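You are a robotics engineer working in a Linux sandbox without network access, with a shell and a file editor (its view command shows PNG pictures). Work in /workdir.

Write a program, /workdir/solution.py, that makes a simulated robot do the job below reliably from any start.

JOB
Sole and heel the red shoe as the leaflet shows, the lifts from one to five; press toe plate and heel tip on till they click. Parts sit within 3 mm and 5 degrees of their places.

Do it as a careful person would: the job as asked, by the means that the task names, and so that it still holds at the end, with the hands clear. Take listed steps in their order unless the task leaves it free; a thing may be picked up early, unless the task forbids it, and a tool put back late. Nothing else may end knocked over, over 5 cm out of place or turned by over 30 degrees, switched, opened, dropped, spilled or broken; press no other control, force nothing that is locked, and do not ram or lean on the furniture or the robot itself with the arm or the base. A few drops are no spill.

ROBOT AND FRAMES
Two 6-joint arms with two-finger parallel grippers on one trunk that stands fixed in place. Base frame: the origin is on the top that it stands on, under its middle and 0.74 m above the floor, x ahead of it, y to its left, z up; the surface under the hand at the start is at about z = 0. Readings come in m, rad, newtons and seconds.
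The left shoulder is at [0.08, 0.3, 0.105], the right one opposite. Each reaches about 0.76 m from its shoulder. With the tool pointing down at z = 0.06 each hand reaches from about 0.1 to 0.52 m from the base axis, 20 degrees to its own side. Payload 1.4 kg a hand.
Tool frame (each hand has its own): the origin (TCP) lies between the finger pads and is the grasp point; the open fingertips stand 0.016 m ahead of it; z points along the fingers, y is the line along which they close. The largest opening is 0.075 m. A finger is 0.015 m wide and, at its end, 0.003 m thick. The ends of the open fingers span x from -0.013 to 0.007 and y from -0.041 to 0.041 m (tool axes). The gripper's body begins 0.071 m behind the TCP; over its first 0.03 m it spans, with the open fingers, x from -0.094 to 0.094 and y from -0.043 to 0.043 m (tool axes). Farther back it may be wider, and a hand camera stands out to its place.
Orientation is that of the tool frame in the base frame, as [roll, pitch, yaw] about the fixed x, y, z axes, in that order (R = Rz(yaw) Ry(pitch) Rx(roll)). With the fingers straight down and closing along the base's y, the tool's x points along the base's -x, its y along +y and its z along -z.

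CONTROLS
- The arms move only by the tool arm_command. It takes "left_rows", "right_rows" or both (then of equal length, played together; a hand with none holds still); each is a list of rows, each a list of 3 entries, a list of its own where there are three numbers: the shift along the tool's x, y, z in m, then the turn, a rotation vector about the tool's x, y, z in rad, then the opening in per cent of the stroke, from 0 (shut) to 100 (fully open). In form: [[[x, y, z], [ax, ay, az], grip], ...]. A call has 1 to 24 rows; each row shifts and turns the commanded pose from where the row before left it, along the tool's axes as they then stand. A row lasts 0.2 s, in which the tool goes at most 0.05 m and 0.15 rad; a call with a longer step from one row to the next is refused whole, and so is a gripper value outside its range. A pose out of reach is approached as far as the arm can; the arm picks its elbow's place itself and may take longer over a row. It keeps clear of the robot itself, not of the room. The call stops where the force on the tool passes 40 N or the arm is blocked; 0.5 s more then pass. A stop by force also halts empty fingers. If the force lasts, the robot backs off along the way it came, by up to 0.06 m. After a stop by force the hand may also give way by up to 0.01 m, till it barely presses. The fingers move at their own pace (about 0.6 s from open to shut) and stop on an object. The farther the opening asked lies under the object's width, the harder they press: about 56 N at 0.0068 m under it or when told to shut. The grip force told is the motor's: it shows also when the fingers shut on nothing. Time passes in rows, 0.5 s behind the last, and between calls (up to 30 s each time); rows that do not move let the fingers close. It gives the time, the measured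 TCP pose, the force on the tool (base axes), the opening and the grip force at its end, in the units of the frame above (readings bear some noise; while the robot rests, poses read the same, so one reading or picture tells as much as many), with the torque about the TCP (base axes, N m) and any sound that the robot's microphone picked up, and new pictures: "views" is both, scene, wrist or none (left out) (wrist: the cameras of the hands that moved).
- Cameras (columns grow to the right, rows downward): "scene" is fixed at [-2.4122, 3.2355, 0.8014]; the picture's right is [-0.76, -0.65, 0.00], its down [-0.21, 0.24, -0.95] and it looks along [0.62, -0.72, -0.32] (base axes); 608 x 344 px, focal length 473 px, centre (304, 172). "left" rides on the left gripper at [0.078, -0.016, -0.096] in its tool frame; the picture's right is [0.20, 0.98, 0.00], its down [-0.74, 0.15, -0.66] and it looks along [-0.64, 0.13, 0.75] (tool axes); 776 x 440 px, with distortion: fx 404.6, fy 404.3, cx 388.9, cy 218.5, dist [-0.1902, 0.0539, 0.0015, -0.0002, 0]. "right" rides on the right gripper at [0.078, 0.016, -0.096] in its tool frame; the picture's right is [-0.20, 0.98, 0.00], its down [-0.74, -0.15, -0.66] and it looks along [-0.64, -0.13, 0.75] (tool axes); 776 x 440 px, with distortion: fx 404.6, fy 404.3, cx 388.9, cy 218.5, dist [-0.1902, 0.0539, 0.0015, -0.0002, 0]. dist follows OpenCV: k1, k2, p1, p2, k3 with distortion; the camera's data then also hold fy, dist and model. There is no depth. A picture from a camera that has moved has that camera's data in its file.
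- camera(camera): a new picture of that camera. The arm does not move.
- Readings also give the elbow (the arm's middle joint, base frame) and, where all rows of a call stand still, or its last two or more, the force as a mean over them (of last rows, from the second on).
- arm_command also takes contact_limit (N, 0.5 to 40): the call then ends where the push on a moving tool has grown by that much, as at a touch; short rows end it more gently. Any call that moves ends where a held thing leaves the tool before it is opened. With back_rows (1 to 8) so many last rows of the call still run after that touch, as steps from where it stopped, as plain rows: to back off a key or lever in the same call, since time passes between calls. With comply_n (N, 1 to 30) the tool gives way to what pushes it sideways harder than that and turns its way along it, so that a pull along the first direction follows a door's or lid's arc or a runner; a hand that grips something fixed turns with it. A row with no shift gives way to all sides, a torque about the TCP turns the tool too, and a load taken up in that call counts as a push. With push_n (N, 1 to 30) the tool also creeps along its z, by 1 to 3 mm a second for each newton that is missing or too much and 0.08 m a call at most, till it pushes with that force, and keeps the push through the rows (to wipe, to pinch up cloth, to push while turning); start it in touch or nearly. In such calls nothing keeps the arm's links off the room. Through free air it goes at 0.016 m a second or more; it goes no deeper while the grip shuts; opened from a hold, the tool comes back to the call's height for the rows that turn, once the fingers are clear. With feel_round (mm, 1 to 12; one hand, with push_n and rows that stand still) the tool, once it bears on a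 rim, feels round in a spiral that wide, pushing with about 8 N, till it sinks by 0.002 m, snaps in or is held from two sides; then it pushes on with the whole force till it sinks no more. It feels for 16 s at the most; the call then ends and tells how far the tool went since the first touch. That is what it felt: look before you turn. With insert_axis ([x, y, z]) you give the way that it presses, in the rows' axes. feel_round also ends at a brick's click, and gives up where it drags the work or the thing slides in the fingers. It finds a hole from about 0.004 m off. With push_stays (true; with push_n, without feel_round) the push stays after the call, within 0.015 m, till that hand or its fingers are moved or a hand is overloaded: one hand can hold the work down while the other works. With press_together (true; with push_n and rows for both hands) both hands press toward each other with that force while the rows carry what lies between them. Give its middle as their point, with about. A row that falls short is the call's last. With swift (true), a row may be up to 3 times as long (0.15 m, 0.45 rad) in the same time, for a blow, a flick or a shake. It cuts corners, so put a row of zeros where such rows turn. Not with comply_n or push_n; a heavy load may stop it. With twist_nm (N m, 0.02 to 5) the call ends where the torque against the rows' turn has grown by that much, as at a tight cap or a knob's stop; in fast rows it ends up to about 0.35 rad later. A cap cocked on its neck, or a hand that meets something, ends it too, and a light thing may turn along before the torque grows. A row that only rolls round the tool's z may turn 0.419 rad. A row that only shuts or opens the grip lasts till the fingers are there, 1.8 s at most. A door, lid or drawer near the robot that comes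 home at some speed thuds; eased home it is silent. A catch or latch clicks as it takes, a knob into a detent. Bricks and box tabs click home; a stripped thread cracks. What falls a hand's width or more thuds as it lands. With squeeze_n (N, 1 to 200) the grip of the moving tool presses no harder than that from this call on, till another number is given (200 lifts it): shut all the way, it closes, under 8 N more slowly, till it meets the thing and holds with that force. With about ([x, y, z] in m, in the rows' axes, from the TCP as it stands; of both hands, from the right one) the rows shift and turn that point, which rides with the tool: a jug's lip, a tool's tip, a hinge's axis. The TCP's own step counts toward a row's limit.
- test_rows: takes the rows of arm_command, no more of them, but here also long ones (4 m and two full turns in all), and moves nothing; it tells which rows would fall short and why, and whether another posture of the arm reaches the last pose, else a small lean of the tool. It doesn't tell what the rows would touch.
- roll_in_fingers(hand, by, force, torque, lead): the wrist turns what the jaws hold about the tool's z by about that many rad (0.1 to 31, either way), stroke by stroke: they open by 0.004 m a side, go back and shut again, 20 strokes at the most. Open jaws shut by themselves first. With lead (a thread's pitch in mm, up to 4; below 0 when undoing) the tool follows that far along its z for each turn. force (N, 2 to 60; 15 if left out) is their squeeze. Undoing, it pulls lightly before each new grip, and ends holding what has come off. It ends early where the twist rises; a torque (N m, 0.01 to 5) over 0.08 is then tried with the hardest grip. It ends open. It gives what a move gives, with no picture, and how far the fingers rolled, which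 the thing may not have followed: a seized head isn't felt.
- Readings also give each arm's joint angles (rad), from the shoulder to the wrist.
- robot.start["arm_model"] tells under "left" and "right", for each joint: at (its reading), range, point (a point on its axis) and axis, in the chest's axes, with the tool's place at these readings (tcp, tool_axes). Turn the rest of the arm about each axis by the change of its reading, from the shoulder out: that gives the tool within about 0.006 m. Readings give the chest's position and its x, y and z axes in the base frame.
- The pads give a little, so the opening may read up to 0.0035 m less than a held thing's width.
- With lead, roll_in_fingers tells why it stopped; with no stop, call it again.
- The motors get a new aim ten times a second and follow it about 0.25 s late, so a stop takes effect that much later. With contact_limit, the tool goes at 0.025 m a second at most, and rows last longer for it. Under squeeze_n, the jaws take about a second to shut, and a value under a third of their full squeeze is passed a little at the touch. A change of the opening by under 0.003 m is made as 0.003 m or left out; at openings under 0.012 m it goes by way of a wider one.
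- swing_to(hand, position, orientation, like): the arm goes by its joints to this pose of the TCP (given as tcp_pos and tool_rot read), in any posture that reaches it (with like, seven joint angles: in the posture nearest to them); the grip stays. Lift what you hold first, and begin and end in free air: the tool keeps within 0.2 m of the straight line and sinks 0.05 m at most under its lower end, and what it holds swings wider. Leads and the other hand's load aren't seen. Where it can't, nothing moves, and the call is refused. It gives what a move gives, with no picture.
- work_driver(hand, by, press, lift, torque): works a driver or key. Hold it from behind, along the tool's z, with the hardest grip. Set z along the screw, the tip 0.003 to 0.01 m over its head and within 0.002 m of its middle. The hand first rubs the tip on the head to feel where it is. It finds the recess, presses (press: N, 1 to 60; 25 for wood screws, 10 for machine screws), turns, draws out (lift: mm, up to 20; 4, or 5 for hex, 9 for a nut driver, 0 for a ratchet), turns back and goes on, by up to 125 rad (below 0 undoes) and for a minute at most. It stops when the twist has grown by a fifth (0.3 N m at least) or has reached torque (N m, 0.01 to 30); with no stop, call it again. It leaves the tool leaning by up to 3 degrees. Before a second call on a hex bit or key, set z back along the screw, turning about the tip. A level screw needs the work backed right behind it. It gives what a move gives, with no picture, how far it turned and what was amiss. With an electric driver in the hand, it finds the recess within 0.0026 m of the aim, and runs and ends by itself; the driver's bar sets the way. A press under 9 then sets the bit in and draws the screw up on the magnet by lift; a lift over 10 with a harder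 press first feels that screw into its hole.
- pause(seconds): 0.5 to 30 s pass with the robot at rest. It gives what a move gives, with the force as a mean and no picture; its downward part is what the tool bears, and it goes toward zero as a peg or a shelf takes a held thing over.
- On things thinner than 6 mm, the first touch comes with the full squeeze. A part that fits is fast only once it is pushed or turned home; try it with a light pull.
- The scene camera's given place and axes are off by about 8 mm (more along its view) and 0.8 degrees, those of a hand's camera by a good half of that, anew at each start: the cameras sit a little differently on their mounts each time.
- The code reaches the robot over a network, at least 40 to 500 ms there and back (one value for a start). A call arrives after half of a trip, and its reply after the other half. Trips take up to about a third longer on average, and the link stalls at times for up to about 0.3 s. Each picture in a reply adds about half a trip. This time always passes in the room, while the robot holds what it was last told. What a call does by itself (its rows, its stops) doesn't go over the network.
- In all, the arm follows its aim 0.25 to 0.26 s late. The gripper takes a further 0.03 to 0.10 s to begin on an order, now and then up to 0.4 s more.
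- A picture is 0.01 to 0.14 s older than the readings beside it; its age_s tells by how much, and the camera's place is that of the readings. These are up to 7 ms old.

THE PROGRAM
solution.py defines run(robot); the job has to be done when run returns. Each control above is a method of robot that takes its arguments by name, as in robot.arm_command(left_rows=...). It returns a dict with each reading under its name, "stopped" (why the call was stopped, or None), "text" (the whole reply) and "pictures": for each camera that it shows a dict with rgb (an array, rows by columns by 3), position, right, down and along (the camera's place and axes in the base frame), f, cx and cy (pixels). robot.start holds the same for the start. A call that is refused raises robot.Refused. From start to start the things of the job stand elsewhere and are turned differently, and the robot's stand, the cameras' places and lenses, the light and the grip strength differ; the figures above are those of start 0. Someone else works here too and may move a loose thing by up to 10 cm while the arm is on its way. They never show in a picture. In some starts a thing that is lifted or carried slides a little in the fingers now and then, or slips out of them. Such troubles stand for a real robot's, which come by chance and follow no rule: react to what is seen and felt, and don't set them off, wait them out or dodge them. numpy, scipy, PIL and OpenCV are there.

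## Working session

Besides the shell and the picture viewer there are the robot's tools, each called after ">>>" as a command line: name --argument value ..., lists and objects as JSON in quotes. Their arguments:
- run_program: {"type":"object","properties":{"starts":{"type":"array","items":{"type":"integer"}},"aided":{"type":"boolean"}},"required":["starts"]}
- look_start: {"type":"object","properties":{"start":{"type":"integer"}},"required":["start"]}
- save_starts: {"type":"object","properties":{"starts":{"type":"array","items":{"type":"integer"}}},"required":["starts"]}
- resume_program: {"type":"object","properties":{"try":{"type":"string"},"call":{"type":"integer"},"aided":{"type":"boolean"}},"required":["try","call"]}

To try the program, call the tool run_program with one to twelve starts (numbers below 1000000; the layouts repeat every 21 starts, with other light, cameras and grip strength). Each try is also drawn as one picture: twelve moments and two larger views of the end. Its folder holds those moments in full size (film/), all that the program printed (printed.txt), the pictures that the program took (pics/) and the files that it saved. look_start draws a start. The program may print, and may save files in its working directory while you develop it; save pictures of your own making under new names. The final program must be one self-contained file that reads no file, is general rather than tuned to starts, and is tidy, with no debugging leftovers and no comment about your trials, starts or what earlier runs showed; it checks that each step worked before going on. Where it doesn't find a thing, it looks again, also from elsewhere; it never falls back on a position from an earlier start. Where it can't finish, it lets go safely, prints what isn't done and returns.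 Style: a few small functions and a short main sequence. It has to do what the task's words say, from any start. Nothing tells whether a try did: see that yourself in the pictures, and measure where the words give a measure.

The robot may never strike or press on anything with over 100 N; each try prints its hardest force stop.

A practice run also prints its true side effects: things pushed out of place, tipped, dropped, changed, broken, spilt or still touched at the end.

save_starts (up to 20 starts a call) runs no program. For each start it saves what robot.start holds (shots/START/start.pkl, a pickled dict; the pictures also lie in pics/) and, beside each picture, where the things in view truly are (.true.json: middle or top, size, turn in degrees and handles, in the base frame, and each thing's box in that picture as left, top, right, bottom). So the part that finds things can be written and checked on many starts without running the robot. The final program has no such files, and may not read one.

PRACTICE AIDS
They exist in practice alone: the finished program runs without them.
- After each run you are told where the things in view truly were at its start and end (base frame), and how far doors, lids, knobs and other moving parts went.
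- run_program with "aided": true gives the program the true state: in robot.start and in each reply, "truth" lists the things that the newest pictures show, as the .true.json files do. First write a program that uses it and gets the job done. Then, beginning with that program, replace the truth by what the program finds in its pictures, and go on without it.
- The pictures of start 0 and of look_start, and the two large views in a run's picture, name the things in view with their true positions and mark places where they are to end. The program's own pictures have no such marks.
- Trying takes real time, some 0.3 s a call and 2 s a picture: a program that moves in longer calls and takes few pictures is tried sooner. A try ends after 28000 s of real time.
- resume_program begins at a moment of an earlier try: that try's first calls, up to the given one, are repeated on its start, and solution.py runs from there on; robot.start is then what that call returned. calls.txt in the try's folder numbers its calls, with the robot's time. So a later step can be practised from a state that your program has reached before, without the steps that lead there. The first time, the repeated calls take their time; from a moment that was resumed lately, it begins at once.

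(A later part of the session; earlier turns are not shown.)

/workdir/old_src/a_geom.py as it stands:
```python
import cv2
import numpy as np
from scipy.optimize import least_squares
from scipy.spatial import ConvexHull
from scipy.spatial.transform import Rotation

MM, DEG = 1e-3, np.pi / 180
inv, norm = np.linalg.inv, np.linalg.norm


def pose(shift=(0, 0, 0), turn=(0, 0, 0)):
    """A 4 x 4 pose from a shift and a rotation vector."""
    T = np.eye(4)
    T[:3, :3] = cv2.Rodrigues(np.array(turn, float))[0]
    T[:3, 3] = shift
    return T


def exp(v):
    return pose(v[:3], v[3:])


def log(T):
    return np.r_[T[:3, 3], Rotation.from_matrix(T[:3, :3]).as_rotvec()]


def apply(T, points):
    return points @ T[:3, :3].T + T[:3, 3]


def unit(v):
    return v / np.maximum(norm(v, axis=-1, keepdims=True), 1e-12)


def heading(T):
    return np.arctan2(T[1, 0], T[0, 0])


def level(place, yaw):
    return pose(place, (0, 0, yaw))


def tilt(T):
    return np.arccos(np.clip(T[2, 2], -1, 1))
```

```bash
cd /workdir; for s in 0 3; do echo == $s; grep -E "CASE|tips" runs/010_start$s/printed.txt | cut -c1-110 | awk '/CASE/{n=0} {n++; if(n==1|| (n>3 && n<12)) print}' | head -42; done
```

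```text
== 0
CASE 0.02 155 90 18
   tips [3.19 3.09 6.5  6.39] x [143.6 143.6] F [ 3.5 -2.9  2.5] read z 172.3 loc [-0.2 -0.   0.1  0.  -0.   0
   tips [1.54 1.45 4.85 4.76] x [143.9 143.8] F [ 4.1 -2.5  1.7] read z 170.5 loc [-0.1 -0.1  0.2  0.   0.   0
   tips [0.37 0.25 3.67 3.55] x [143.5 143.5] F [ 3.1 -2.3  4.9] read z 169.5 loc [-0.2 -0.1  0.   0.  -0.   0
   tips [0.38 0.32 3.73 3.67] x [144.1 144.1] F [ 1.8 -2.8  6.2] read z 169.3 loc [-0.2 -0.1 -0.2 -0.  -0.1  0
   tips [0.42 0.36 3.77 3.72] x [144.1 144.2] F [ 2.3 -2.4  7.6] read z 169.2 loc [-0.2 -0.1 -0.2 -0.  -0.   0
   tips [0.17 0.24 3.6  3.67] x [144.1 144.1] F [ 1.6 -1.7  9.9] read z 168.7 loc [-0.3 -0.2 -0.3 -0.  -0.1  0
   tips [0.06 0.11 3.49 3.54] x [144.1 144.1] F [ 0.6 -1.5 13.3] read z 168.4 loc [-0.3 -0.2 -0.4 -0.1 -0.1  0
   tips [-0.03  0.04  3.45  3.52] x [144.1 144.1] F [ 0.1  0.  14.1] read z 168.0 loc [-0.2 -0.3 -0.4 -0.1 -0.
CASE 0.02 155 90 32
   tips [2.82 2.82 8.59 8.59] x [145. 145.] F [ 0.1 -0.6  1.5] read z 172.4 loc [-0.  -0.2  0.1  0.  -0.  -0. 
   tips [2.14 2.14 7.91 7.91] x [145.1 145.1] F [ 1.  -0.7  1.1] read z 171.5 loc [-0.1 -0.   0.1  0.  -0.   0
   tips [1.04 1.03 6.81 6.79] x [145.1 145.1] F [ 1.1 -1.3  3.1] read z 170.5 loc [-0.1 -0.1  0.1  0.  -0.   0
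   tips [0.63 0.68 6.43 6.47] x [145.1 145.1] F [ 0.6 -2.5  7.1] read z 169.8 loc [-0.1 -0.2  0.   0.  -0.   0
   tips [0.24 0.21 6.05 6.02] x [145.1 145.1] F [-0.4 -1.   9.4] read z 169.3 loc [-0.2 -0.5 -0.2 -0.  -0.   0
   tips [0.17 0.15 6.01 5.99] x [145. 145.] F [-1.4 -1.6 10.6] read z 169.1 loc [-0.2 -0.6 -0.3 -0.  -0.   0. 
   tips [0.29 0.27 6.17 6.15] x [145. 145.] F [-1.9 -1.2 11.7] read z 169.2 loc [-0.1 -0.7 -0.2  0.  -0.   0. 
   tips [0.07 0.07 6.   6.  ] x [145.1 145. ] F [-3.8 -1.3 16.4] read z 168.5 loc [-0.2 -0.7 -0.4 -0.  -0.   0
CASE 0 155 90 18
   tips [3.67 3.66 6.95 6.93] x [154.4 154.5] F [ 3.4 -3.2  2. ] read z 172.1 loc [-0.   0.1 -0.1 -0.  -0.   0
   tips [1.77 1.76 5.05 5.04] x [154.5 154.5] F [ 2.5 -2.5  1.4] read z 170.3 loc [ 0.1  0.6  0.3 -0.   0.  -0
   tips [1.2  1.19 4.49 4.48] x [155.  155.1] F [ 2.9 -2.5  2.7] read z 169.7 loc [ 0.   0.2  0.1  0.  -0.   0
   tips [1.02 1.01 4.33 4.32] x [155.  155.1] F [ 3.  -2.4  6.3] read z 169.4 loc [-0.1  0.1  0.  -0.  -0.   0
   tips [0.63 0.63 3.98 3.98] x [155.1 155.1] F [ 2.2 -2.4  9.7] read z 168.8 loc [-0.1  0.2 -0.2 -0.  -0.   0
   tips [0.38 0.39 3.75 3.75] x [155.1 155.1] F [ 2.4 -1.7  9.1] read z 168.5 loc [-0.2  0.1 -0.3 -0.1 -0.   0
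   tips [0.24 0.24 3.63 3.63] x [155.1 155.1] F [ 1.  -0.6 11.5] read z 168.3 loc [-0.2  0.1 -0.4 -0.1 -0.   0
   tips [0.24 0.25 3.68 3.69] x [155.1 155.1] F [ 0.7 -1.5 14.4] read z 168.4 loc [-0.2  0.2 -0.3 -0.1 -0.   0
CASE 0.03 75 180 -22
   tips [4.88 4.95 5.55 5.62] x [79.8 69.8] F [-0.4  0.2  0.9] read z 155.2 loc [ 0.   0.2 -0.   0.   0.  -0. 
   tips [3.2  3.29 3.86 3.96] x [79.8 69.8] F [-0.4  0.6  2.1] read z 153.6 loc [ 0.2  0.2  0.   0.   0.  -0. 
   tips [1.47 1.55 2.13 2.21] x [79.9 69.9] F [-0.5  0.5  0.8] read z 152.0 loc [ 0.   0.3  0.2  0.   0.  -0. 
   tips [0.86 0.87 1.47 1.47] x [80. 70.] F [2.9 1.4 5.9] read z 151.0 loc [-0.2 -0.  -0.3 -0.   0.   0. ]
   tips [0.53 0.6  1.12 1.19] x [80. 70.] F [3.4 2.9 7.9] read z 150.8 loc [-0.3 -0.  -0.2  0.  -0.  -0. ]
   tips [0.77 0.82 1.22 1.27] x [80.1 70.2] F [2.1 3.9 9.4] read z 150.3 loc [-0.6 -0.1 -0.7 -0.  -0.   0. ]
   tips [0.69 0.73 1.14 1.17] x [80.1 70.1] F [ 0.8  7.2 12.1] read z 150.0 loc [-0.5 -0.1 -0.8 -0.  -0.   0. 
   tips [0.47 0.54 0.88 0.95] x [80.1 70.2] F [ 2.2  8.5 14.5] read z 149.8 loc [-0.4 -0.  -0.7  0.  -0.   0. 
CASE 0.03 15 180 -15
   tips [6.98 7.08 4.13 4.23] x [20.6 10.2] F [-0.1 -0.1  2.9] read z 138.7 loc [ 0.2  0.3 -0.2 -0.   0.  -0. 
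   tips [5.66 5.72 2.8  2.87] x [20.7 10.3] F [-0.1  0.3  1. ] read z 137.3 loc [ 0.3  0.2 -0.1 -0.   0.   0. 
   tips [5.52 5.57 2.58 2.63] x [21.  10.6] F [2.8 1.6 7.1] read z 136.9 loc [ 0.   0.  -0.3 -0.   0.   0. ]
   tips [5.4  5.55 2.43 2.58] x [21.  10.6] F [ 3.   3.7 10.1] read z 136.6 loc [-0.1 -0.1 -0.4 -0.   0.   0. 
   tips [5.3  5.51 2.31 2.51] x [20.9 10.6] F [ 2.6  4.2 12.2] read z 136.4 loc [-0.1 -0.1 -0.5 -0.   0.  -0. 
== 3
CASE 0.02 155 90 18
   tips [2.98 2.76 6.24 6.02] x [142.4 142.3] F [ 3.4 -3.3  2.1] read z 176.7 loc [ 0.  -0.2  0.2  0.1  0.  -0
   tips [1.91 1.68 5.16 4.93] x [142.6 142.5] F [ 2.7 -2.7  2.1] read z 175.7 loc [ 0.1  0.   0.1  0.   0.  -0
   tips [0.57 0.39 3.84 3.65] x [142.2 142.2] F [ 1.8 -3.1  6.5] read z 174.4 loc [-0.1  0.   0.1  0.  -0.   0
   tips [0.2  0.07 3.52 3.39] x [142.3 142.2] F [ 3.  -3.   7.4] read z 174.1 loc [-0.1 -0.  -0.1 -0.   0.  -0
   tips [-0.02 -0.15  3.3   3.16] x [142.3 142.3] F [ 1.8 -3.2  8.4] read z 173.8 loc [-0.1  0.1 -0.1 -0.  -0.
   tips [-0.19 -0.26  3.16  3.09] x [142.3 142.2] F [ 1.2 -2.  11.7] read z 173.6 loc [-0.2 -0.  -0.2 -0.1 -0.
   tips [-0.44 -0.54  2.91  2.81] x [142.3 142.3] F [-2.3  2.4  9.9] read z 173.2 loc [-0.2  0.  -0.3 -0.1 -0.
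   tips [-0.44 -0.49  2.97  2.92] x [143. 143.] F [-0.6 -0.6 16.1] read z 172.6 loc [-0.4 -0.4 -0.9 -0.2 -0.1 
CASE 0.02 155 90 32
   tips [2.93 2.9  8.7  8.67] x [145.9 145.9] F [0.7 0.4 2.3] read z 179.3 loc [-0.2  0.3 -0.  -0.  -0.1  0.1]
   tips [0.7  0.66 6.47 6.42] x [145.7 145.7] F [ 1.7 -3.5  2.6] read z 177.2 loc [-0.   0.2  0.1  0.  -0.   0
   tips [0.48 0.44 6.25 6.21] x [145.6 145.6] F [ 1.  -3.3  6. ] read z 176.9 loc [-0.  -0.2 -0.1  0.  -0.   0
   tips [0.17 0.14 6.   5.98] x [145.6 145.5] F [-0.4 -2.6  9.1] read z 176.3 loc [-0.2 -0.3 -0.2 -0.  -0.   0
   tips [0.05 0.01 5.89 5.85] x [145.6 145.5] F [-1.5 -1.7 11.2] read z 176.1 loc [-0.2 -0.4 -0.3 -0.  -0.   0
   tips [-0.06 -0.07  5.81  5.8 ] x [145.6 145.5] F [-2.4 -1.3 11.9] read z 175.8 loc [-0.2 -0.4 -0.4 -0.1 -0.
   tips [-0.2  -0.25  5.69  5.64] x [145.6 145.5] F [-3.6  0.1 14. ] read z 175.4 loc [-0.3 -0.7 -0.6 -0.1 -0.
   tips [-0.1  -0.12  5.85  5.83] x [145.6 145.5] F [-3.4  0.6 15.3] read z 175.4 loc [-0.2 -0.8 -0.7 -0.1 -0.
CASE 0 155 90 18
   tips [2.56 2.56 5.85 5.84] x [153.4 153.4] F [ 2.7 -3.7  2. ] read z 176.5 loc [ 0.   0.4  0.3  0.   0.  -0
   tips [1.07 1.06 4.36 4.35] x [153.6 153.7] F [ 3.5 -3.6  2.1] read z 175.0 loc [ 0.   0.6  0.2 -0.   0.  -0
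   tips [0.45 0.44 3.74 3.73] x [153.7 153.8] F [ 2.3 -3.5  6.5] read z 174.3 loc [ 0.   0.5  0.1 -0.   0.  -0
   tips [0.25 0.25 3.57 3.57] x [153.7 153.8] F [-0.2  0.1  4.3] read z 174.2 loc [-0.1  0.5  0.1 -0.  -0.   0
   tips [0.37 0.37 3.71 3.71] x [154.2 154.3] F [ 1.6 -1.2  9.9] read z 173.9 loc [-0.1  0.  -0.3 -0.1 -0.   0
   tips [0.09 0.09 3.43 3.43] x [153.8 153.8] F [ 1.6 -1.3 11.1] read z 173.7 loc [-0.   0.6 -0.1 -0.1  0.   0
   tips [0.06 0.06 3.43 3.43] x [154.4 154.4] F [ 0.5 -0.8 11.6] read z 173.5 loc [-0.1  0.2 -0.4 -0.1 -0.   0
   tips [-0.12 -0.12  3.27  3.28] x [154.4 154.4] F [ 0.4  0.3 13.7] read z 173.1 loc [-0.3  0.2 -0.6 -0.1 -0.
CASE 0.03 75 180 -22
   tips [3.53 3.69 4.15 4.31] x [80.3 70.3] F [1.1 0.2 1.7] read z 160.8 loc [-0.5 -0.  -0.2  0.  -0.   0. ]
   tips [1.91 2.06 2.53 2.68] x [80.1 70.1] F [ 0.1 -1.   1.4] read z 158.8 loc [-0.   0.1 -0.2  0.  -0.   0. 
   tips [0.54 0.71 1.16 1.33] x [80.1 70.2] F [ 0.3 -0.4  2.5] read z 157.6 loc [-0.1  0.1 -0.1  0.  -0.   0. 
   tips [0.26 0.39 0.85 0.98] x [80.2 70.2] F [1.4 0.4 5.1] read z 157.2 loc [-0.2 -0.1 -0.3  0.  -0.   0. ]
   tips [0.17 0.24 0.67 0.75] x [80.2 70.3] F [2.3 3.2 9.1] read z 156.9 loc [-0.3 -0.1 -0.3  0.  -0.   0. ]
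   tips [0.25 0.36 0.74 0.85] x [80.3 70.3] F [1.8 4.6 9.1] read z 156.9 loc [-0.4 -0.2 -0.4  0.  -0.   0. ]
   tips [-0.12  0.04  0.35  0.5 ] x [80.3 70.3] F [ 0.6  7.1 12.2] read z 156.2 loc [-0.2 -0.1 -0.6  0.  -0.1 
   tips [-0.25 -0.11  0.18  0.32] x [80.3 70.4] F [ 1.4  9.5 15.3] read z 156.0 loc [-0.3 -0.1 -0.7  0.  -0.1 
CASE 0.03 15 180 -15
   tips [7.03 7.13 4.2  4.31] x [20.4 10. ] F [-0.4  0.1  1.1] read z 144.7 loc [ 0.   0.1  0.2 -0.  -0.   0. 
   tips [6.68 6.78 3.86 3.95] x [20.5 10. ] F [-0.1  0.5  0.8] read z 144.4 loc [ 0.1  0.1  0.2 -0.   0.   0. 
   tips [4.29 4.26 1.47 1.44] x [20.3  9.8] F [-3.1  0.2 -1.4] read z 142.0 loc [ 0.3  0.2  0.4 -0.   0.   0. 
   tips [3.83 3.81 0.97 0.96] x [20.3  9.9] F [3.  2.8 6.9] read z 141.4 loc [ 0.   0.2  0.  -0.   0.   0. ]
   tips [3.91 4.01 1.05 1.15] x [20.4 10. ] F [2.8 2.6 9.2] read z 141.5 loc [-0.2 -0.1 -0.1  0.  -0.   0. ]
```

```bash
cd /workdir; ls; cat build.sh; wc -l src/*; cat src/a_geom.py src/b_shape.py
```

```text
base.py
build.sh
crop.py
ex1.py
ex2.py
ex3.py
feas.py
fing.py
fitkin.py
gauge.py
geo.py
kfit.py
kin.py
lib.py
mba.py
mba0.py
mkset.py
models.py
mont.py
new.py
old_src
ortho.py
pics
runs
sfm.py
shots
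show.py
solution.py
src
start0
t1.py
t_fing.py
t_plan.py
t_reach.py
t_shoe.py
t_spot.py
t_spot2.py
t_world.py
tmp
#!/bin/bash
# ./build.sh [dev]
cd /workdir
python - "$@" <<'PY'
import glob,sys
fs=sorted(glob.glob('src/[a-y]_*.py'))+(['src/z_dev.py'] if 'dev' in sys.argv else [])
s='\n\n\n'.join(open(f).read().strip('\n') for f in fs)+'\n'
for a in sys.argv[1:]:
    if a.endswith('.py'): s+=open(a).read()
open('solution.py','w').write(s);compile(s,'solution.py','exec');print(len(s.split('\n')),'lines')
PY
   89 src/a_geom.py
  192 src/b_shape.py
  192 src/c_vision.py
  145 src/d_arm.py
  177 src/e_world.py
   62 src/f_route.py
  236 src/g_job.py
   84 src/z_dev.py
 1177 total
"""Sole and heel the red shoe.

The hand cameras fit edge models of the shoe, the parts and the fingers. All sightings together calibrate the
arms as the work goes on. The left hand sets every part; the right hand brings it those that it cannot reach.
"""
from collections import namedtuple
from functools import lru_cache
from itertools import combinations, product
from types import SimpleNamespace

import cv2
import numpy as np
from scipy.linalg import block_diag
from scipy.spatial import ConvexHull
from scipy.spatial.transform import Rotation

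MM, DEG = 1e-3, np.pi / 180
inv, norm = np.linalg.inv, np.linalg.norm


class Failed(Exception):
    """A step that could not be done."""


class Lost(Failed):
    """A part is not where it should be."""


# ---------------------------------------------------------------- poses

def pose(shift=(0, 0, 0), turn=(0, 0, 0)):
    """A 4 x 4 pose from a shift and a rotation vector."""
    T = np.eye(4)
    T[:3, :3] = cv2.Rodrigues(np.array(turn, float))[0]
    T[:3, 3] = shift
    return T


def exp(v):
    return pose(v[:3], v[3:])


def log(T):
    R = T[:3, :3]
    sine = np.array([R[2, 1] - R[1, 2], R[0, 2] - R[2, 0], R[1, 0] - R[0, 1]]) / 2
    angle = np.arctan2(norm(sine), (R.trace() - 1) / 2)
    return np.r_[T[:3, 3], angle * unit(sine) if angle < 3 else Rotation.from_matrix(R).as_rotvec()]


def adjoint(T):
    """Carries a small motion from the frame T into the frame that T is given in."""
    (x, y, z), A = T[:3, 3], np.zeros((6, 6))
    A[:3, :3] = A[3:, 3:] = T[:3, :3]
    A[:3, 3:] = np.array([[0, -z, y], [z, 0, -x], [-y, x, 0]]) @ T[:3, :3]
    return A


def apply(T, points):
    return points @ T[:3, :3].T + T[:3, 3]


def unit(v):
    return v / np.maximum(norm(v, axis=-1, keepdims=True), 1e-12)


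def level(place, yaw):
    return pose(place, (0, 0, yaw))


def up(height):
    return pose((0, 0, height))


def heading(T):
    return np.arctan2(T[1, 0], T[0, 0])


def tilt(T):
    return np.arccos(np.clip(T[2, 2], -1, 1))


def pointing(yaw, lean):
    """The tool pointing down, its camera facing along yaw and its fingers leaning forward by lean."""
    return level((0, 0, 0), yaw) @ pose(turn=(0, np.pi - lean, 0))


def spread(shift, turn):
    """Six sizes of a motion, from mm and degrees."""
    return np.r_[np.broadcast_to(shift, 3) * MM, np.broadcast_to(turn, 3) * DEG]
# ---------------------------------------------------------------- shapes

class Shape:
    """Edge points and convex solids of a thing. It is drawn in mm and kept in m."""

    def __init__(self):
        self.points, self.tangents, self.walls = np.zeros((3, 0, 3))
        self.radii, self.owners, self.solids = np.zeros(0), np.zeros(0, int), []

    def line(self, corners, wall=0, radius=0., gap=2., owner=0):
        """Edges through the corners. With a wall they show only from that side (1: right, -1: left)."""
        corners = np.array(corners, float) * MM
        for a, b in zip(corners, corners[1:]):
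            n = max(1, round(norm(b - a) / MM / gap))
            self.points = np.r_[self.points, a + (np.arange(n)[:, None] + 0.5) / n * (b - a)]
            self.tangents = np.r_[self.tangents, [unit(b - a)] * n]
            self.walls = np.r_[self.walls, [wall * unit(np.cross(b - a, [0, 0, 1]))] * n]
            self.radii = np.r_[self.radii, [radius * MM] * n]
            self.owners = np.r_[self.owners, [owner] * n]
        return self

    def ring(self, x, y, z, radius, owner=0):
        angles = np.linspace(0, 2 * np.pi, 13)
        return self.line([(x + radius * np.cos(a), y + radius * np.sin(a), z) for a in angles], gap=9, owner=owner)

    def solid(self, corners):
        corners = np.array(corners, float) * MM
        self.solids.append((0, np.unique(ConvexHull(corners).equations.round(5), axis=0), corners))
        return self

    def add(self, other, T):
        """Take in another shape that stands at T."""
        first = 1 + self.owners.max(initial=-1)
        self.points = np.r_[self.points, apply(T, other.points)]
        self.tangents = np.r_[self.tangents, other.tangents @ T[:3, :3].T]
        self.walls = np.r_[self.walls, other.walls @ T[:3, :3].T]
        self.radii, self.owners = np.r_[self.radii, other.radii], np.r_[self.owners, other.owners + first]
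        self.solids += [(owner + first, planes @ inv(T), apply(T, corners)) for owner, planes, corners in other.solids]
        return self

    def distance(self, points):
        """About how far the nearest of the points is from the solids."""
        return min((points @ planes[:, :3].T + planes[:, 3]).max(1).min() for _, planes, _ in self.solids)


# The shoe's frame: the origin is the foot of the rear heel pin, x points to the toe, z up.
BENDS, SHOE_HEIGHT, BLOCK_HEIGHT, BOARD_HEIGHT = (41.9, 114), 118.7 * MM, 20 * MM, 7 * MM
HEEL_PINS, TOE_PINS = [(0, 0), (24, 0)], [(188.7, 4.3), (188.7, -16.7)]
WELT = [(-22.2, -0.2), (-21.9, -5.1), (-20.9, -10.5), (-15.5, -16.3), (-6.6, -20.2), (1.8, -22.5), (11.7, -24.7),
        (24, -25.7), (38, -26.1), (62, -25.7), (74.3, -28.2), (102.2, -35.5), (120.3, -39.6), (135.6, -41.8),
        (148, -40.9), (161.8, -39.3), (175.5, -36.8), (187.4, -32.3), (197.2, -27.1), (203.5, -21.4), (206, -13),
        (206.4, -6.1), (205.7, 2.6), (202.6, 9.1), (195.3, 15.9), (184.7, 22.1), (172.7, 27.6), (160.5, 31.1),
        (148.4, 33.8), (135.9, 36.3), (120.1, 35.9), (103.9, 34.1), (89.8, 32.2), (62.3, 27.7), (38, 26.5),
        (23.9, 25.1), (11.7, 23.4), (2.1, 20.8), (-6.1, 18), (-14.2, 14.2), (-19.8, 9.6), (-21.6, 5.5)]
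POCKET = [(128.8, -28), (130.5, -29.9), (146, -29.4), (160, -27.8), (171.5, -25.6), (179.6, -22.8), (181.1, -20.9),
          (181.1, 10.5), (179.9, 12.9), (171.5, 17.1), (160.4, 20.6), (146.3, 23.9), (135, 26), (130.6, 25.7),
          (128.8, 23.9)]
TOE = [(180.7, -32.6), (189, -29), (196, -25.3), (202, -19.9), (204.1, -13.1), (204.4, -6.2), (203.7, 1.9),
       (201.1, 7.8), (193.8, 14.4), (180.6, 21.9)]
HEEL = [(0.003, 0.07), (0.018, 0.282), (0.06, 0.43), (0.14, 0.577), (0.26, 0.716), (0.4, 0.841), (0.56, 0.94),
        (0.75, 0.979), (1, 1)]


def rise(x):
    """The height of the welt along the shoe."""
    return np.interp(x, BENDS, (0, 34.1))


def draped(outline, height):
    """A closed outline laid over the welt at a height, with corners at its bends."""
    outline, corners = np.array(outline, float), []
    for a, b in zip(outline, np.roll(outline, -1, 0)):
        cuts = sorted((x - a[0]) / (b[0] - a[0]) for x in BENDS if (a[0] - x) * (b[0] - x) < 0)
        corners += [a + t * (b - a) for t in [0, *cuts]]
    corners = np.array(corners + corners[:1])
    return np.c_[corners, rise(corners[:, 0]) + height]


def sections(corners):
    """The corners of the heel, the waist and the forepart."""
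    limits = (-np.inf, *BENDS, np.inf)
    parts = [corners[(corners[:, 0] > a - 1e-6) & (corners[:, 0] < b + 1e-6)] for a, b in zip(limits, limits[1:])]
    return [part for part in parts if len(part) > 2]


def strip(x0, x1, half, r):
    """The outline of a strip with rounded corners."""
    centres = [(x1 - r, half - r), (x0 + r, half - r), (x0 + r, r - half), (x1 - r, r - half)]
    return [(x + r * np.cos(a), y + r * np.sin(a)) for k, (x, y) in enumerate(centres)
            for a in (np.arange(4) * 30 + k * 90) * DEG]


def inset(outline, by):
    outline = np.array(outline)
    inward = unit(np.roll(outline, -1, 0) - outline) @ [[0, 1], [-1, 0]]
    both = inward + np.roll(inward, 1, 0)
    return outline + by * both / (both * inward).sum(1, keepdims=True)


def heel_outline(back, half):
    side = np.array(HEEL) * (38 - back, half) + (back, 0)
    return np.r_[side * (1, -1), side[::-1]]


def shoe_shape():
    shape, welt = Shape(), draped(WELT, 0)
    shape.line(welt).line(welt - (0, 0, 2.8), wall=1)
    for hollow in strip(15.1, 123.8, 8.85, 4.8), POCKET:
        shape.line(draped(hollow, 0)).line(draped(hollow, -3.7), wall=-1)
    for (x, y), side in product(HEEL_PINS, (1, -1)):
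        shape.line([(x, y, 4), (x, y, 36)], radius=1.97 * side, owner=1)
    for x, y in product((4, 110.1), (-32.4, 29.8)):
        shape.ring(x, y, -106.6, 4.95, owner=2)
    for top in sections(welt - (0, 0, 1)):
        shape.solid(np.r_[top, np.c_[top[:, :2], np.interp(top[:, 0], (80, 150, 208), (-62, -15, 12))]])
    return shape.solid([(30 + 20 * np.cos(a), 20 * np.sin(a), z) for a, z in product(range(6), (-60, -103))])


def finger_shape(width):
    """The outlines of the fingers and the solids of the gripper, in the tool's frame."""
    shape, half = Shape(), width / MM / 2
    for side in 1, -1:
        def place(corners):
            return [(x, side * (y + half), z) for x, y, z in corners]
        shape.line(place([(7.2, 20.6, -42.4), (7.1, 7.62, -11), (7, 2.82, 16.05), (7, 0, 16.05), (-3.8, 0, 16),
                          (-16.9, 0.07, 1.8), (-50.8, 2.45, -35.2)]), gap=1.5)
        shape.solid(place([(x, y, 16) for x, y in product((7, -3.8), (0, 2.8))]
                          + [(7, 1, -11), (7, 7.6, -11), (-28.6, 1, -11), (-28.6, 5, -11)]))
        shape.solid(place([(7, 1, -11), (7, 7.6, -11), (-28.6, 1, -11), (-28.6, 5, -11), (7, 24, -50), (7, 26, -62),
                           (7, 3, -62), (-75, 3, -62), (-75, 8, -62)]))
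        shape.solid(place(product((-5, 9), (-half - 25, 27), (-80, -64))))
    return shape.solid(list(product((-94, 7), (-45, 45), (-100, -71))))


@lru_cache
def hand_points(width):
    """Points all over the outside of the hand with its motor and camera, in the tool's frame."""
    boxes = [((-70, 12), (-43, 43), (-100, -71)), ((-45, 28), (-28, 28), (-190, -100)), ((60, 100), (-38, 38), (-130, -84))]
    bodies = [corners for _, _, corners in finger_shape(width).solids[:-1]] + [MM * np.array([*product(*box)]) for box in boxes]
    points = np.concatenate([np.linspace(a, b, 9) for corners in bodies for a, b in combinations(corners, 2)])
    return points[np.unique((points / 0.008).round(), axis=0, return_index=True)[1]]


class Part:
    """A part of the kit. Its frame lies on its underside, midway between the places where it is gripped.

    grip: that point in the shoe's frame. floor: the height of the underside over the welt once it is seated.
    across: whether it is gripped across the shoe. entry: how far over its seat it meets its pins or its rim.
    colour: the logarithms of red over green, blue over green, and green.
    """

    def __init__(self, name, outline, thick, holes, grip, width, floor, entry, colour, across=False, clicks=False):
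        self.name, self.colour, self.across, self.clicks = name, np.array(colour), across, clicks
        self.thick, self.width, self.entry = thick * MM, width * MM, entry * MM
        self.seat = pose(np.r_[grip, rise(grip[0]) + floor] * MM)
        shape, top = Shape(), draped(outline, floor + thick)
        shape.line(top).line(top - (0, 0, thick), wall=1)
        for x, y in holes:
            shape.ring(x, y, rise(x) + floor + thick, 2.2)
        for corners in sections(top):
            shape.solid(np.r_[corners, corners - (0, 0, thick)])
        self.shape = Shape().add(shape, inv(self.seat))
        self.face = apply(inv(self.seat), draped(inset(outline, 3), floor + thick) * MM)
        self.pins = apply(inv(self.seat), np.array([(x, y, rise(x) + floor) for x, y in holes]).reshape(-1, 3) * MM)
        self.foot = -self.shape.points[:, 2].min()

    def grip(self, lean, cant=0, bite=0.7 * MM):
        """The tool's pose in the part's frame. The fingertips end a bite above the underside, or lower if canted."""
        T = pointing(np.pi, -lean) if self.across else pointing(np.pi / 2, lean)
        T = pose(turn=(0, cant, 0)) @ T @ pose((-2 * MM, 0, -16 * MM))
        tips = apply(T, np.array([(7, 0, 16), (-3.8, 0, 16)]) * MM)
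        slope = rise((tips[:, 0] + self.seat[0, 3]) / MM) - rise(self.seat[0, 3] / MM)
        return up(bite - (tips[:, 2] - slope * MM).min() - abs(np.tan(cant)) * self.width / 2) @ T


def lift(number, back, half, colour):
    floor = 6 * number - 1
    return Part(f"lift {number}", heel_outline(back, half), 5.8, HEEL_PINS, ((38 + back) / 2, 0), 38 - back,
                floor, 39 - floor, colour)


SHANK = Part("shank", strip(16.1, 123.1, 8.03, 3.9), 3.3, HEEL_PINS[1:], (49, 0), 16, -3.7, 42.7, (-0.03, 0.04, 4.95),
             across=True)
CORK = Part("cork filler", inset(POCKET, 1.05), 3.7, [], (155, -3), 50.2, -3.7, 3.7, (0.39, -0.56, 4.6))
SOLE = Part("sole", WELT, 4.9, HEEL_PINS + TOE_PINS, (50, 0.6), 53, 0, 39, (0.27, -0.4, 5.05), across=True)
TOE_PLATE = Part("toe plate", TOE, 3.9, TOE_PINS, (192.5, -6.2), 23.7, 5, 4, (0.26, -1.4, 4.55), clicks=True)
LIFTS = [lift(1, -22.6, 25.3, (0.63, -0.56, 3.9)), lift(2, -21.5, 24.25, (0.1, -0.19, 5.26)),
         lift(3, -20, 22.95, (1.24, -0.17, 3.75)), lift(4, -19, 21.8, (0.32, -0.49, 4.88)),
         lift(5, -17.7, 20.6, (0.02, -0.02, 4.7))]
HEEL_TIP = Part("heel tip", heel_outline(-16.3, 19.1), 6.3, [], (10.9, 0), 54.3, 35, 4, (0.06, 0.1, 2.95), clicks=True)
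HEEL_PARTS = [*LIFTS, HEEL_TIP]
PARTS = [SHANK, CORK, SOLE, TOE_PLATE, *HEEL_PARTS]
```

```bash
cd /workdir; cat src/c_vision.py src/d_arm.py
```

```text
# ---------------------------------------------------------------- pictures

FOCAL, CENTRE, CANVAS = 404.6, np.array([480., 270.]), (960, 540)
LENS = np.array([[FOCAL, 0, CENTRE[0]], [0, FOCAL, CENTRE[1]], [0, 0, 1]])
LOOSE = spread(3, 3)
Fit = namedtuple("Fit", "pose support share info")


def project(points):
    return FOCAL * points[..., :2] / np.maximum(points[..., 2:], 0.02) + CENTRE


def pixels(image, uv):
    u, v = np.moveaxis(np.rint(uv).clip(0, np.array(CANVAS) - 1).astype(int), -1, 0)
    return image[v, u]


def suits(part, rgb):
    """How well colours suit a part, from 0 to 1."""
    red, green, blue = np.moveaxis(np.log(rgb + 10), -1, 0)
    slack = (0.12, 0.2, 0.4) + 0.25 * np.r_[np.abs(part.colour[:2]) + (part.colour[2] < 3.3), 0]
    return 1 / (1 + norm((np.stack([red - green, blue - green, green], -1) - part.colour) / slack, axis=-1) ** 4 / 60)


def meet(eye, uv, height):
    """Where the rays of a camera through these pixels meet a level plane."""
    rays = np.c_[(uv - CENTRE) / FOCAL, np.ones(len(uv))] @ eye[:3, :3].T
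    return eye[:3, 3] + rays * (height - eye[2, 3]) / np.minimum(rays[:, 2:], -0.01)


def distinct(moves, scores, apart, count):
    """The best moves, no two of them near each other."""
    moves, best = moves[np.argsort(-scores)[:20000]], []
    while len(moves) and len(best) < count:
        best.append(moves[0])
        moves = moves[(np.abs(moves - moves[0]) > apart).any(1)]
    return np.array(best)


def hidden(points, eye, planes, margin):
    """Which points the eye cannot see for a convex solid, given by its planes."""
    out = points @ planes[:, :3].T + planes[:, 3] - margin
    rate = (eye - points) @ planes[:, :3].T
    t = -out / np.where(np.abs(rate) < 1e-9, 1e-9, rate)
    enter = np.where(rate <= -1e-9, t, 0).max(1).clip(0)
    return enter < np.where(rate > -1e-9, t, 1).min(1).clip(None, 1)


class View:
    """An undistorted hand camera picture with its colour gradients. Poses are in the camera's frame."""

    def __init__(self, picture):
        lens = np.array([[picture["f"], 0, picture["cx"]], [0, picture["fy"], picture["cy"]], [0, 0, 1]])
        maps = cv2.initUndistortRectifyMap(lens, np.array(picture["dist"], float), None, LENS, CANVAS, cv2.CV_32FC1)
        raw = picture["rgb"].astype(np.float32)
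        self.rgb = cv2.remap(raw, *maps, cv2.INTER_CUBIC, borderMode=cv2.BORDER_REPLICATE).clip(0, 255)
        covered = cv2.remap(np.ones(raw.shape[:2], np.uint8), *maps, cv2.INTER_NEAREST)
        self.inside = cv2.erode(covered, np.ones((9, 9))) > 0
        smooth, light = cv2.GaussianBlur(self.rgb, (0, 0), 0.7), 32 * (cv2.GaussianBlur(self.rgb, (0, 0), 8) + 30)
        self.gx, self.gy = cv2.Scharr(smooth, -1, 1, 0) / light, cv2.Scharr(smooth, -1, 0, 1) / light
        self.blockers, self.maps = [], {}

    def unblocked(self, X, blockers):
        """Which points lie in the picture with nothing in front of them."""
        seen = pixels(self.inside, project(X)) & (X[:, 2] > 0.03)
        for shape, T in [*self.blockers, *blockers]:
            back = inv(T)
            for _, planes, _ in shape.solids:
                seen[seen] = ~hidden(apply(back, X[seen]), back[:3, 3], planes, 0.7 * MM)
        return seen

    def edges(self, shape, T, blockers=()):
        """The shape's edge points in sight, and the normals of the edges in the picture."""
        eye = inv(T)[:3, 3]
        sight = unit(eye - shape.points)
        points = shape.points + shape.radii[:, None] * unit(np.cross(shape.tangents, sight))
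        X = apply(T, points)
        seen = self.unblocked(X, blockers) & ((shape.walls * sight).sum(1) >= 0.2 * norm(shape.walls, axis=1))
        for owner, planes, _ in shape.solids:
            k = seen & (shape.owners != owner)
            seen[k] = ~hidden(points[k], eye, planes, 0.2 * MM)
        along = project(X + 1e-4 * shape.tangents @ T[:3, :3].T) - project(X)
        return points[seen], unit(along[seen] @ [[0, 1], [-1, 0]])

    def measure(self, uv, normals, reach):
        """Offset and firmness of the best edge along each normal, nearer ones being preferred."""
        steps = np.arange(-reach - 1, reach + 1.1, 0.5)
        grid = (uv[:, None] + steps[:, None] * normals[:, None]).astype(np.float32)
        gx, gy = (cv2.remap(g, grid, None, cv2.INTER_CUBIC) for g in (self.gx, self.gy))
        nx, ny = normals.T[:, :, None, None]
        power = norm(gx * nx + gy * ny, axis=2)
        firm = (power - norm(gy * nx - gx * ny, axis=2)).clip(0)
        firm = (firm ** 2 / (firm ** 2 + 0.03 ** 2))[:, 1:-1]
        a, b, c = power[:, :-2], power[:, 1:-1], power[:, 2:]
        firm *= (b >= a) & (b > c) & (b > 0.3 * power.max(1, keepdims=True))
        best = np.arange(len(uv)), (firm * b ** 0.3 * np.exp(-(steps[1:-1] / reach) ** 2)).argmax(1)
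        bend = np.minimum(a[best] - 2 * b[best] + c[best], -1e-9)
        return steps[1:-1][best[1]] + (0.25 * (a[best] - c[best]) / bend).clip(-0.5, 0.5), firm[best]

    def refine(self, shape, T, sigma, blockers=(), prior=None, reaches=(6, 4, 3, 2, 2)):
        """Pull the pose T onto the picture's edges, held softly to the prior pose."""
        prior, hold = T if prior is None else prior, np.diag(1 / sigma ** 2)
        for reach in reaches:
            points, normals = self.edges(shape, T, blockers)
            if len(points) < 15:
                return Fit(T, 0., 0., np.zeros((6, 6)))
            uv = project(apply(T, points))
            offsets, firm = self.measure(uv, normals, reach)
            target = (uv * normals).sum(1) + offsets
            for _ in range(3):
                X = apply(T, points)
                miss = target - (project(X) * normals).sum(1)
                pull = FOCAL / X[:, 2:] * np.c_[normals, -(normals * X[:, :2]).sum(1) / X[:, 2]] @ T[:3, :3]
                J = np.c_[pull, np.cross(points, pull)]
                weight = 0.5 * firm / (1 + (miss / (0.3 * reach)) ** 2)
                info = J.T * weight @ J
                T = T @ exp(np.linalg.solve(info + hold, J.T @ (weight * miss) - hold @ log(inv(prior) @ T)))
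        support = firm * np.exp(-(miss / 1.2) ** 2)
        return Fit(T, support.mean(), len(points) / (~shape.walls.any(1)).sum(), info)

    def response(self, blur):
        """For eight directions, how near each pixel is to an edge across that direction."""
        if not self.maps:
            self.maps[0] = []
            xx, xy, yy = ((a * b) @ np.ones(3, np.float32) for a, b in
                          [(self.gx, self.gx), (self.gx, self.gy), (self.gy, self.gy)])
            for angle in np.arange(8) * np.pi / 8:
                c, s = float(np.cos(angle)), float(np.sin(angle))
                across = (c * c * xx + 2 * c * s * xy + s * s * yy).clip(0)
                firm = (np.sqrt(across) - 1.5 * np.sqrt((xx + yy - across).clip(0))).clip(0)
                self.maps[0].append(cv2.blur(firm ** 2 / (firm ** 2 + 0.03 ** 2), (3, 3)) * self.inside)
        if blur not in self.maps:
            near = [cv2.GaussianBlur(cv2.dilate(firm, np.ones((blur, blur))), (0, 0), blur / 2) for firm in self.maps[0]]
            clutter = cv2.blur(sum(near) / 8, (21, 21))
            self.maps[blur] = np.stack([firm - clutter for firm in near], -1)
        return self.maps[blur]

    def free(self, blockers):
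        """Mask of the picture outside the blockers."""
        mask = self.inside.astype(np.uint8)
        for shape, T in [*self.blockers, *blockers]:
            for _, _, corners in shape.solids:
                outline = cv2.convexHull(project(apply(T, corners)).clip(-3000, 3000).astype(np.int32))
                cv2.fillConvexPoly(mask, outline, 0)
        return cv2.erode(mask, np.ones((7, 7))) > 0

    def scores(self, shape, T, moves, blur, free, count=60):
        """How well the shape's outline lies on edges, for many moves away from the pose T."""
        if len(moves) > 4000:
            return np.concatenate([self.scores(shape, T, some, blur, free, count) for some in np.array_split(moves, 4)])
        always = np.flatnonzero(~shape.walls.any(1) & (shape.radii == 0))
        k = always[np.linspace(0, len(always) - 1, count).astype(int)]
        R = (T[:3, :3] @ Rotation.from_rotvec(moves[:, 3:]).as_matrix()).astype(np.float32).reshape(-1, 3)
        X, D = ((R @ v[k].T.astype(np.float32)).reshape(-1, 3, count) for v in (shape.points, shape.tangents))
        X += apply(T, moves[:, :3]).astype(np.float32)[:, :, None]
        x, y = (X[:, i] / np.maximum(X[:, 2], 0.02) for i in (0, 1))
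        way = np.rint(np.arctan2(D[:, 0] - x * D[:, 2], y * D[:, 2] - D[:, 1]) * (8 / np.pi)).astype(np.int32) & 7
        u, v = ((FOCAL * w + size / 2 + 0.5).clip(0, size - 1).astype(np.int32) for w, size in zip((x, y), CANVAS))
        at = v * CANVAS[0] + u
        seen = free.ravel()[at]
        return (self.response(blur).ravel()[at * 8 + way] * seen).sum(1) / (0.6 * seen.sum(1) + 0.4 * count)

    def search(self, shape, T, moves, sigma, blockers=(), keep=3):
        """Fits of the shape, the best first, starting from many moves away from the pose T."""
        rng, free, scatter = np.random.default_rng(0), self.free(blockers), moves.std(0) + 1e-6
        centre, size = moves.mean(0), np.ptp(shape.points, axis=0).max()
        pixel = np.median(norm(apply(T, moves[:, :3]), axis=1)) / FOCAL * np.r_[1, 1, 1, [2 / size] * 3]
        moves = distinct(moves, self.scores(shape, T, moves, 9, free, 36), 14 * pixel, 20 * keep)
        for blur in (9, 5, 5, 3, 3):
            near = moves[:, None] + rng.normal(size=(len(moves), 30, 6)) * 0.6 * np.minimum(blur * pixel, scatter)
            near[:, 0] = moves
            score = self.scores(shape, T, near.reshape(-1, 6), blur, free).reshape(len(moves), -1)
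            moves, score = near[np.arange(len(moves)), score.argmax(1)], score.max(1)
        fits = [self.refine(shape, T @ exp(move), sigma, blockers, T @ exp(np.where(scatter > sigma, move, centre)))
                for move in distinct(moves, score, np.maximum(5 * pixel, scatter / 5), keep)]
        return sorted(fits, key=lambda fit: -fit.support * min(fit.share, 0.6))

    def track(self, shape, T, doubt, blockers=()):
        """The fit of a shape that is expected at T with the covariance doubt."""
        moves = np.random.default_rng(0).normal(size=(20000, 6)) @ np.linalg.cholesky(doubt).T
        points = self.edges(shape, T, blockers)[0][::5]
        moved = points + moves[:40, None, :3] + np.cross(moves[:40, None, 3:], points)
        off = norm(project(apply(T, moved)) - project(apply(T, points)), axis=2).mean() if len(points) else 0
        if off < 4:
            return self.refine(shape, T, LOOSE, blockers)
        return self.search(shape, T, moves[:int(4 * off ** 2.5)], LOOSE, blockers)[0]

    def colour(self, part, T, blockers=()):
        """The colour of the part's face at T."""
        X = apply(T, np.r_[part.face, 0.9 * part.face + 0.1 * np.roll(part.face, len(part.face) // 2, 0)])
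        X = X[self.unblocked(X, blockers)]
        return np.median(pixels(self.rgb, project(X)), axis=0) if len(X) > 3 else np.array([0., 255, 0])
# ---------------------------------------------------------------- arms

def camera_pose(picture):
    axes = np.transpose([picture[key] for key in ("right", "down", "along")])
    return pose(picture["position"], Rotation.from_matrix(axes).as_rotvec())


class Arm:
    """One arm. Poses of its tool are true ones: the readings put right by the calibration."""

    MASSES = np.array([0, 0, 1.15, 0.73, 0.22, 0.4, 0.7])
    SOFTNESS = np.array([0, 0.04, 0.03, 0.7, 0.8, 0.29]) * DEG
    PLAY = np.array([0.08, 0.03, 0.01, 0.01, 0.045, 0.055]) * DEG

    def __init__(self, robot, hand):
        self.robot, self.hand, start = robot, hand, robot.start
        model = start["arm_model"][hand]
        self.moving = np.ptp(model["range"], axis=1) > 0.1
        self.at, self.limits, points, axes = (np.array(model[key])[self.moving] for key in ("at", "range", "point", "axis"))
        self.points, self.axes = points + start["chest position"], unit(axes)
        turn = Rotation.from_matrix(np.transpose(model["tool_axes"])).as_rotvec()
        self.home = pose(np.add(model["tcp"], start["chest position"]), turn)
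        self.base, self.offsets, self.flange, self.local = np.eye(4), np.zeros(6), np.eye(4), np.eye(4)
        self.q, self.slack, self.opening = None, np.zeros(6), 100
        self.held, self.grasp, self.heard = None, None, ""
        self.read(start)
        self.aim = self.reading
        self.mount = self.told_mount = inv(self.reading) @ camera_pose(start["pictures"][hand])

    def chain(self, q):
        """The tool's pose, the joints' twists and the torques of the arm's weight."""
        T, axes, points = np.eye(4), [], []
        for axis, point, angle in zip(self.axes, self.points, q - self.at):
            axes.append(T[:3, :3] @ axis)
            points.append(apply(T, point))
            joint = pose(turn=axis * angle)
            joint[:3, 3] = point - joint[:3, :3] @ point
            T = T @ joint
        T, axes, points = T @ self.home, np.array(axes), np.array(points)
        levers = np.r_[points, [apply(T, np.array([0.01, 0, -0.1]))]] - points[:, None]
        moments = (np.triu(np.tile(self.MASSES, (6, 1)))[:, :, None] * levers).sum(1)
        torques = 9.81 * (axes[:, 1] * moments[:, 0] - axes[:, 0] * moments[:, 1])
        return T, np.c_[np.cross(points, axes), axes].T, torques

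    def joints(self, T, q):
        """The joint angles near q that give a pose; None where there are none."""
        for _ in range(50):
            now, twists, _ = self.chain(q)
            miss = log(inv(now) @ T)
            if np.abs(miss).max() < 1e-5:
                return q
            J = adjoint(inv(now)) @ twists
            step = np.linalg.solve(J.T @ J + 1e-6 * np.eye(6), J.T @ miss)
            q = q + step * min(1, 0.4 / np.abs(step).max())
        return None

    def read(self, reply):
        told = {key[len(self.hand) + 1:]: value for key, value in reply.items() if key.startswith(self.hand)}
        self.force, self.width = np.array(told["ft_force"]), told["grip_width"]
        turn = Rotation.from_euler("xyz", told["tool_rot"]).as_rotvec()
        self.stand(pose(told["tcp_pos"], turn), np.array(told["joint angles"])[self.moving])

    def stand(self, reading, angles):
        """Take in a reading of the tool's pose, and reckon how the joints bend and where they stand in their play."""
        q = self.joints(reading, angles)
        q = angles if q is None else q
        self.slack = (self.slack - (q - (q if self.q is None else self.q))).clip(-self.PLAY, self.PLAY)
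        self.reading, self.q, self.bent = reading, q, q + self.slack + self.SOFTNESS * self.chain(q)[2]

    def tool(self, q=None):
        """The tool's true pose, now or at other joint readings."""
        bent = self.bent if q is None else q + self.SOFTNESS * self.chain(q)[2]
        return self.base @ self.chain(bent + self.offsets)[0] @ self.flange @ self.local

    def camera(self):
        return self.tool() @ self.mount

    def solve(self, T, q=None):
        """The joint readings at which the tool truly stands at T; None where there are none."""
        q = self.joints(inv(self.base) @ T @ inv(self.flange @ self.local), self.at if q is None else q)
        return None if q is None else q - self.offsets - self.SOFTNESS * self.chain(q - self.offsets)[2]

    def nearest(self, T, spare=0.015):
        """The joint readings for T, cut back to the joints' limits."""
        q = self.solve(T, self.q)
        if q is None:
            raise Failed(f"the {self.hand} hand cannot reach a place")
        return q.clip(self.limits[:, 0] + spare, self.limits[:, 1] - spare)

    def margin(self, T):
        """How far the joints stay from their limits with the tool at T."""
        q = self.solve(T)
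        return -1 if q is None else min((q - self.limits[:, 0]).min(), (self.limits[:, 1] - q).min())

    def send(self, rows, **options):
        """Play the rows; tell whether they ran to their end."""
        for first in range(0, len(rows), 24):
            reply = self.robot.arm_command(**{self.hand + "_rows": rows[first:first + 24]}, views="none", **options)
            self.read(reply)
            self.heard += reply["text"]
            if reply["stopped"] or any("out of reach" in key for key in reply):
                self.aim = self.reading
                return False
        return True

    def follow(self, way, **options):
        """Go along poses as they read."""
        self.aim, steps = way[-1], [log(inv(a) @ b) for a, b in zip(way, way[1:])]
        return self.send([[step[:3].tolist(), step[3:].tolist(), self.opening] for step in steps], **options)

    def swing(self, *stations, pace=0.03):
        """Go by the joints through the stations."""
        way = [self.chain(self.q)[0]]
        for a, b in zip((self.q, *stations), stations):
            fine = [self.chain(q)[0] for q in np.linspace(a, b, 9)]
            steps = np.array([log(inv(A) @ B) for A, B in zip(fine, fine[1:])])
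            count = int(8 * max(norm(steps[:, :3], axis=1).max() / pace, norm(steps[:, 3:], axis=1).max() / 0.13)) + 1
            way += [self.chain(q)[0] for q in np.linspace(a, b, count + 1)[1:]]
        return self.follow(way)

    def line(self, start, end, pace, **options):
        step = log(inv(start) @ end)
        count = int(max(norm(step[:3]) / pace, norm(step[3:]) / 0.08)) + 1
        return self.follow([start @ exp(step * t) for t in np.linspace(0, 1, count + 1)], **options)

    def go(self, T, gain=0.7, pace=0.01, **options):
        """Go straight to a pose, making up the given share of what the last move fell short by."""
        q = self.nearest(T)
        q = q - (self.slack + self.q - q).clip(-self.PLAY, self.PLAY)
        return self.line(self.aim @ exp(gain * log(inv(self.aim) @ self.reading)), self.chain(q)[0], pace, **options)

    def shift(self, by, pace=0.01, **options):
        """Shift the commanded pose, which may lie beyond a touch."""
        turn = self.aim[:3, :3] @ self.tool()[:3, :3].T
        return self.line(self.aim, pose(turn @ by) @ self.aim, pace, **options)

    def open(self, width, **options):
        """Set the opening of the fingers."""
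        self.opening = float(np.clip(100 * width / 0.075, 0, 100))
        self.send([[[0, 0, 0], [0, 0, 0], self.opening]] * 2, **options)

    def picture(self):
        picture = self.robot.camera(camera=self.hand)["pictures"][self.hand]
        self.stand(camera_pose(picture) @ inv(self.told_mount), self.q)
        return View(picture)
```

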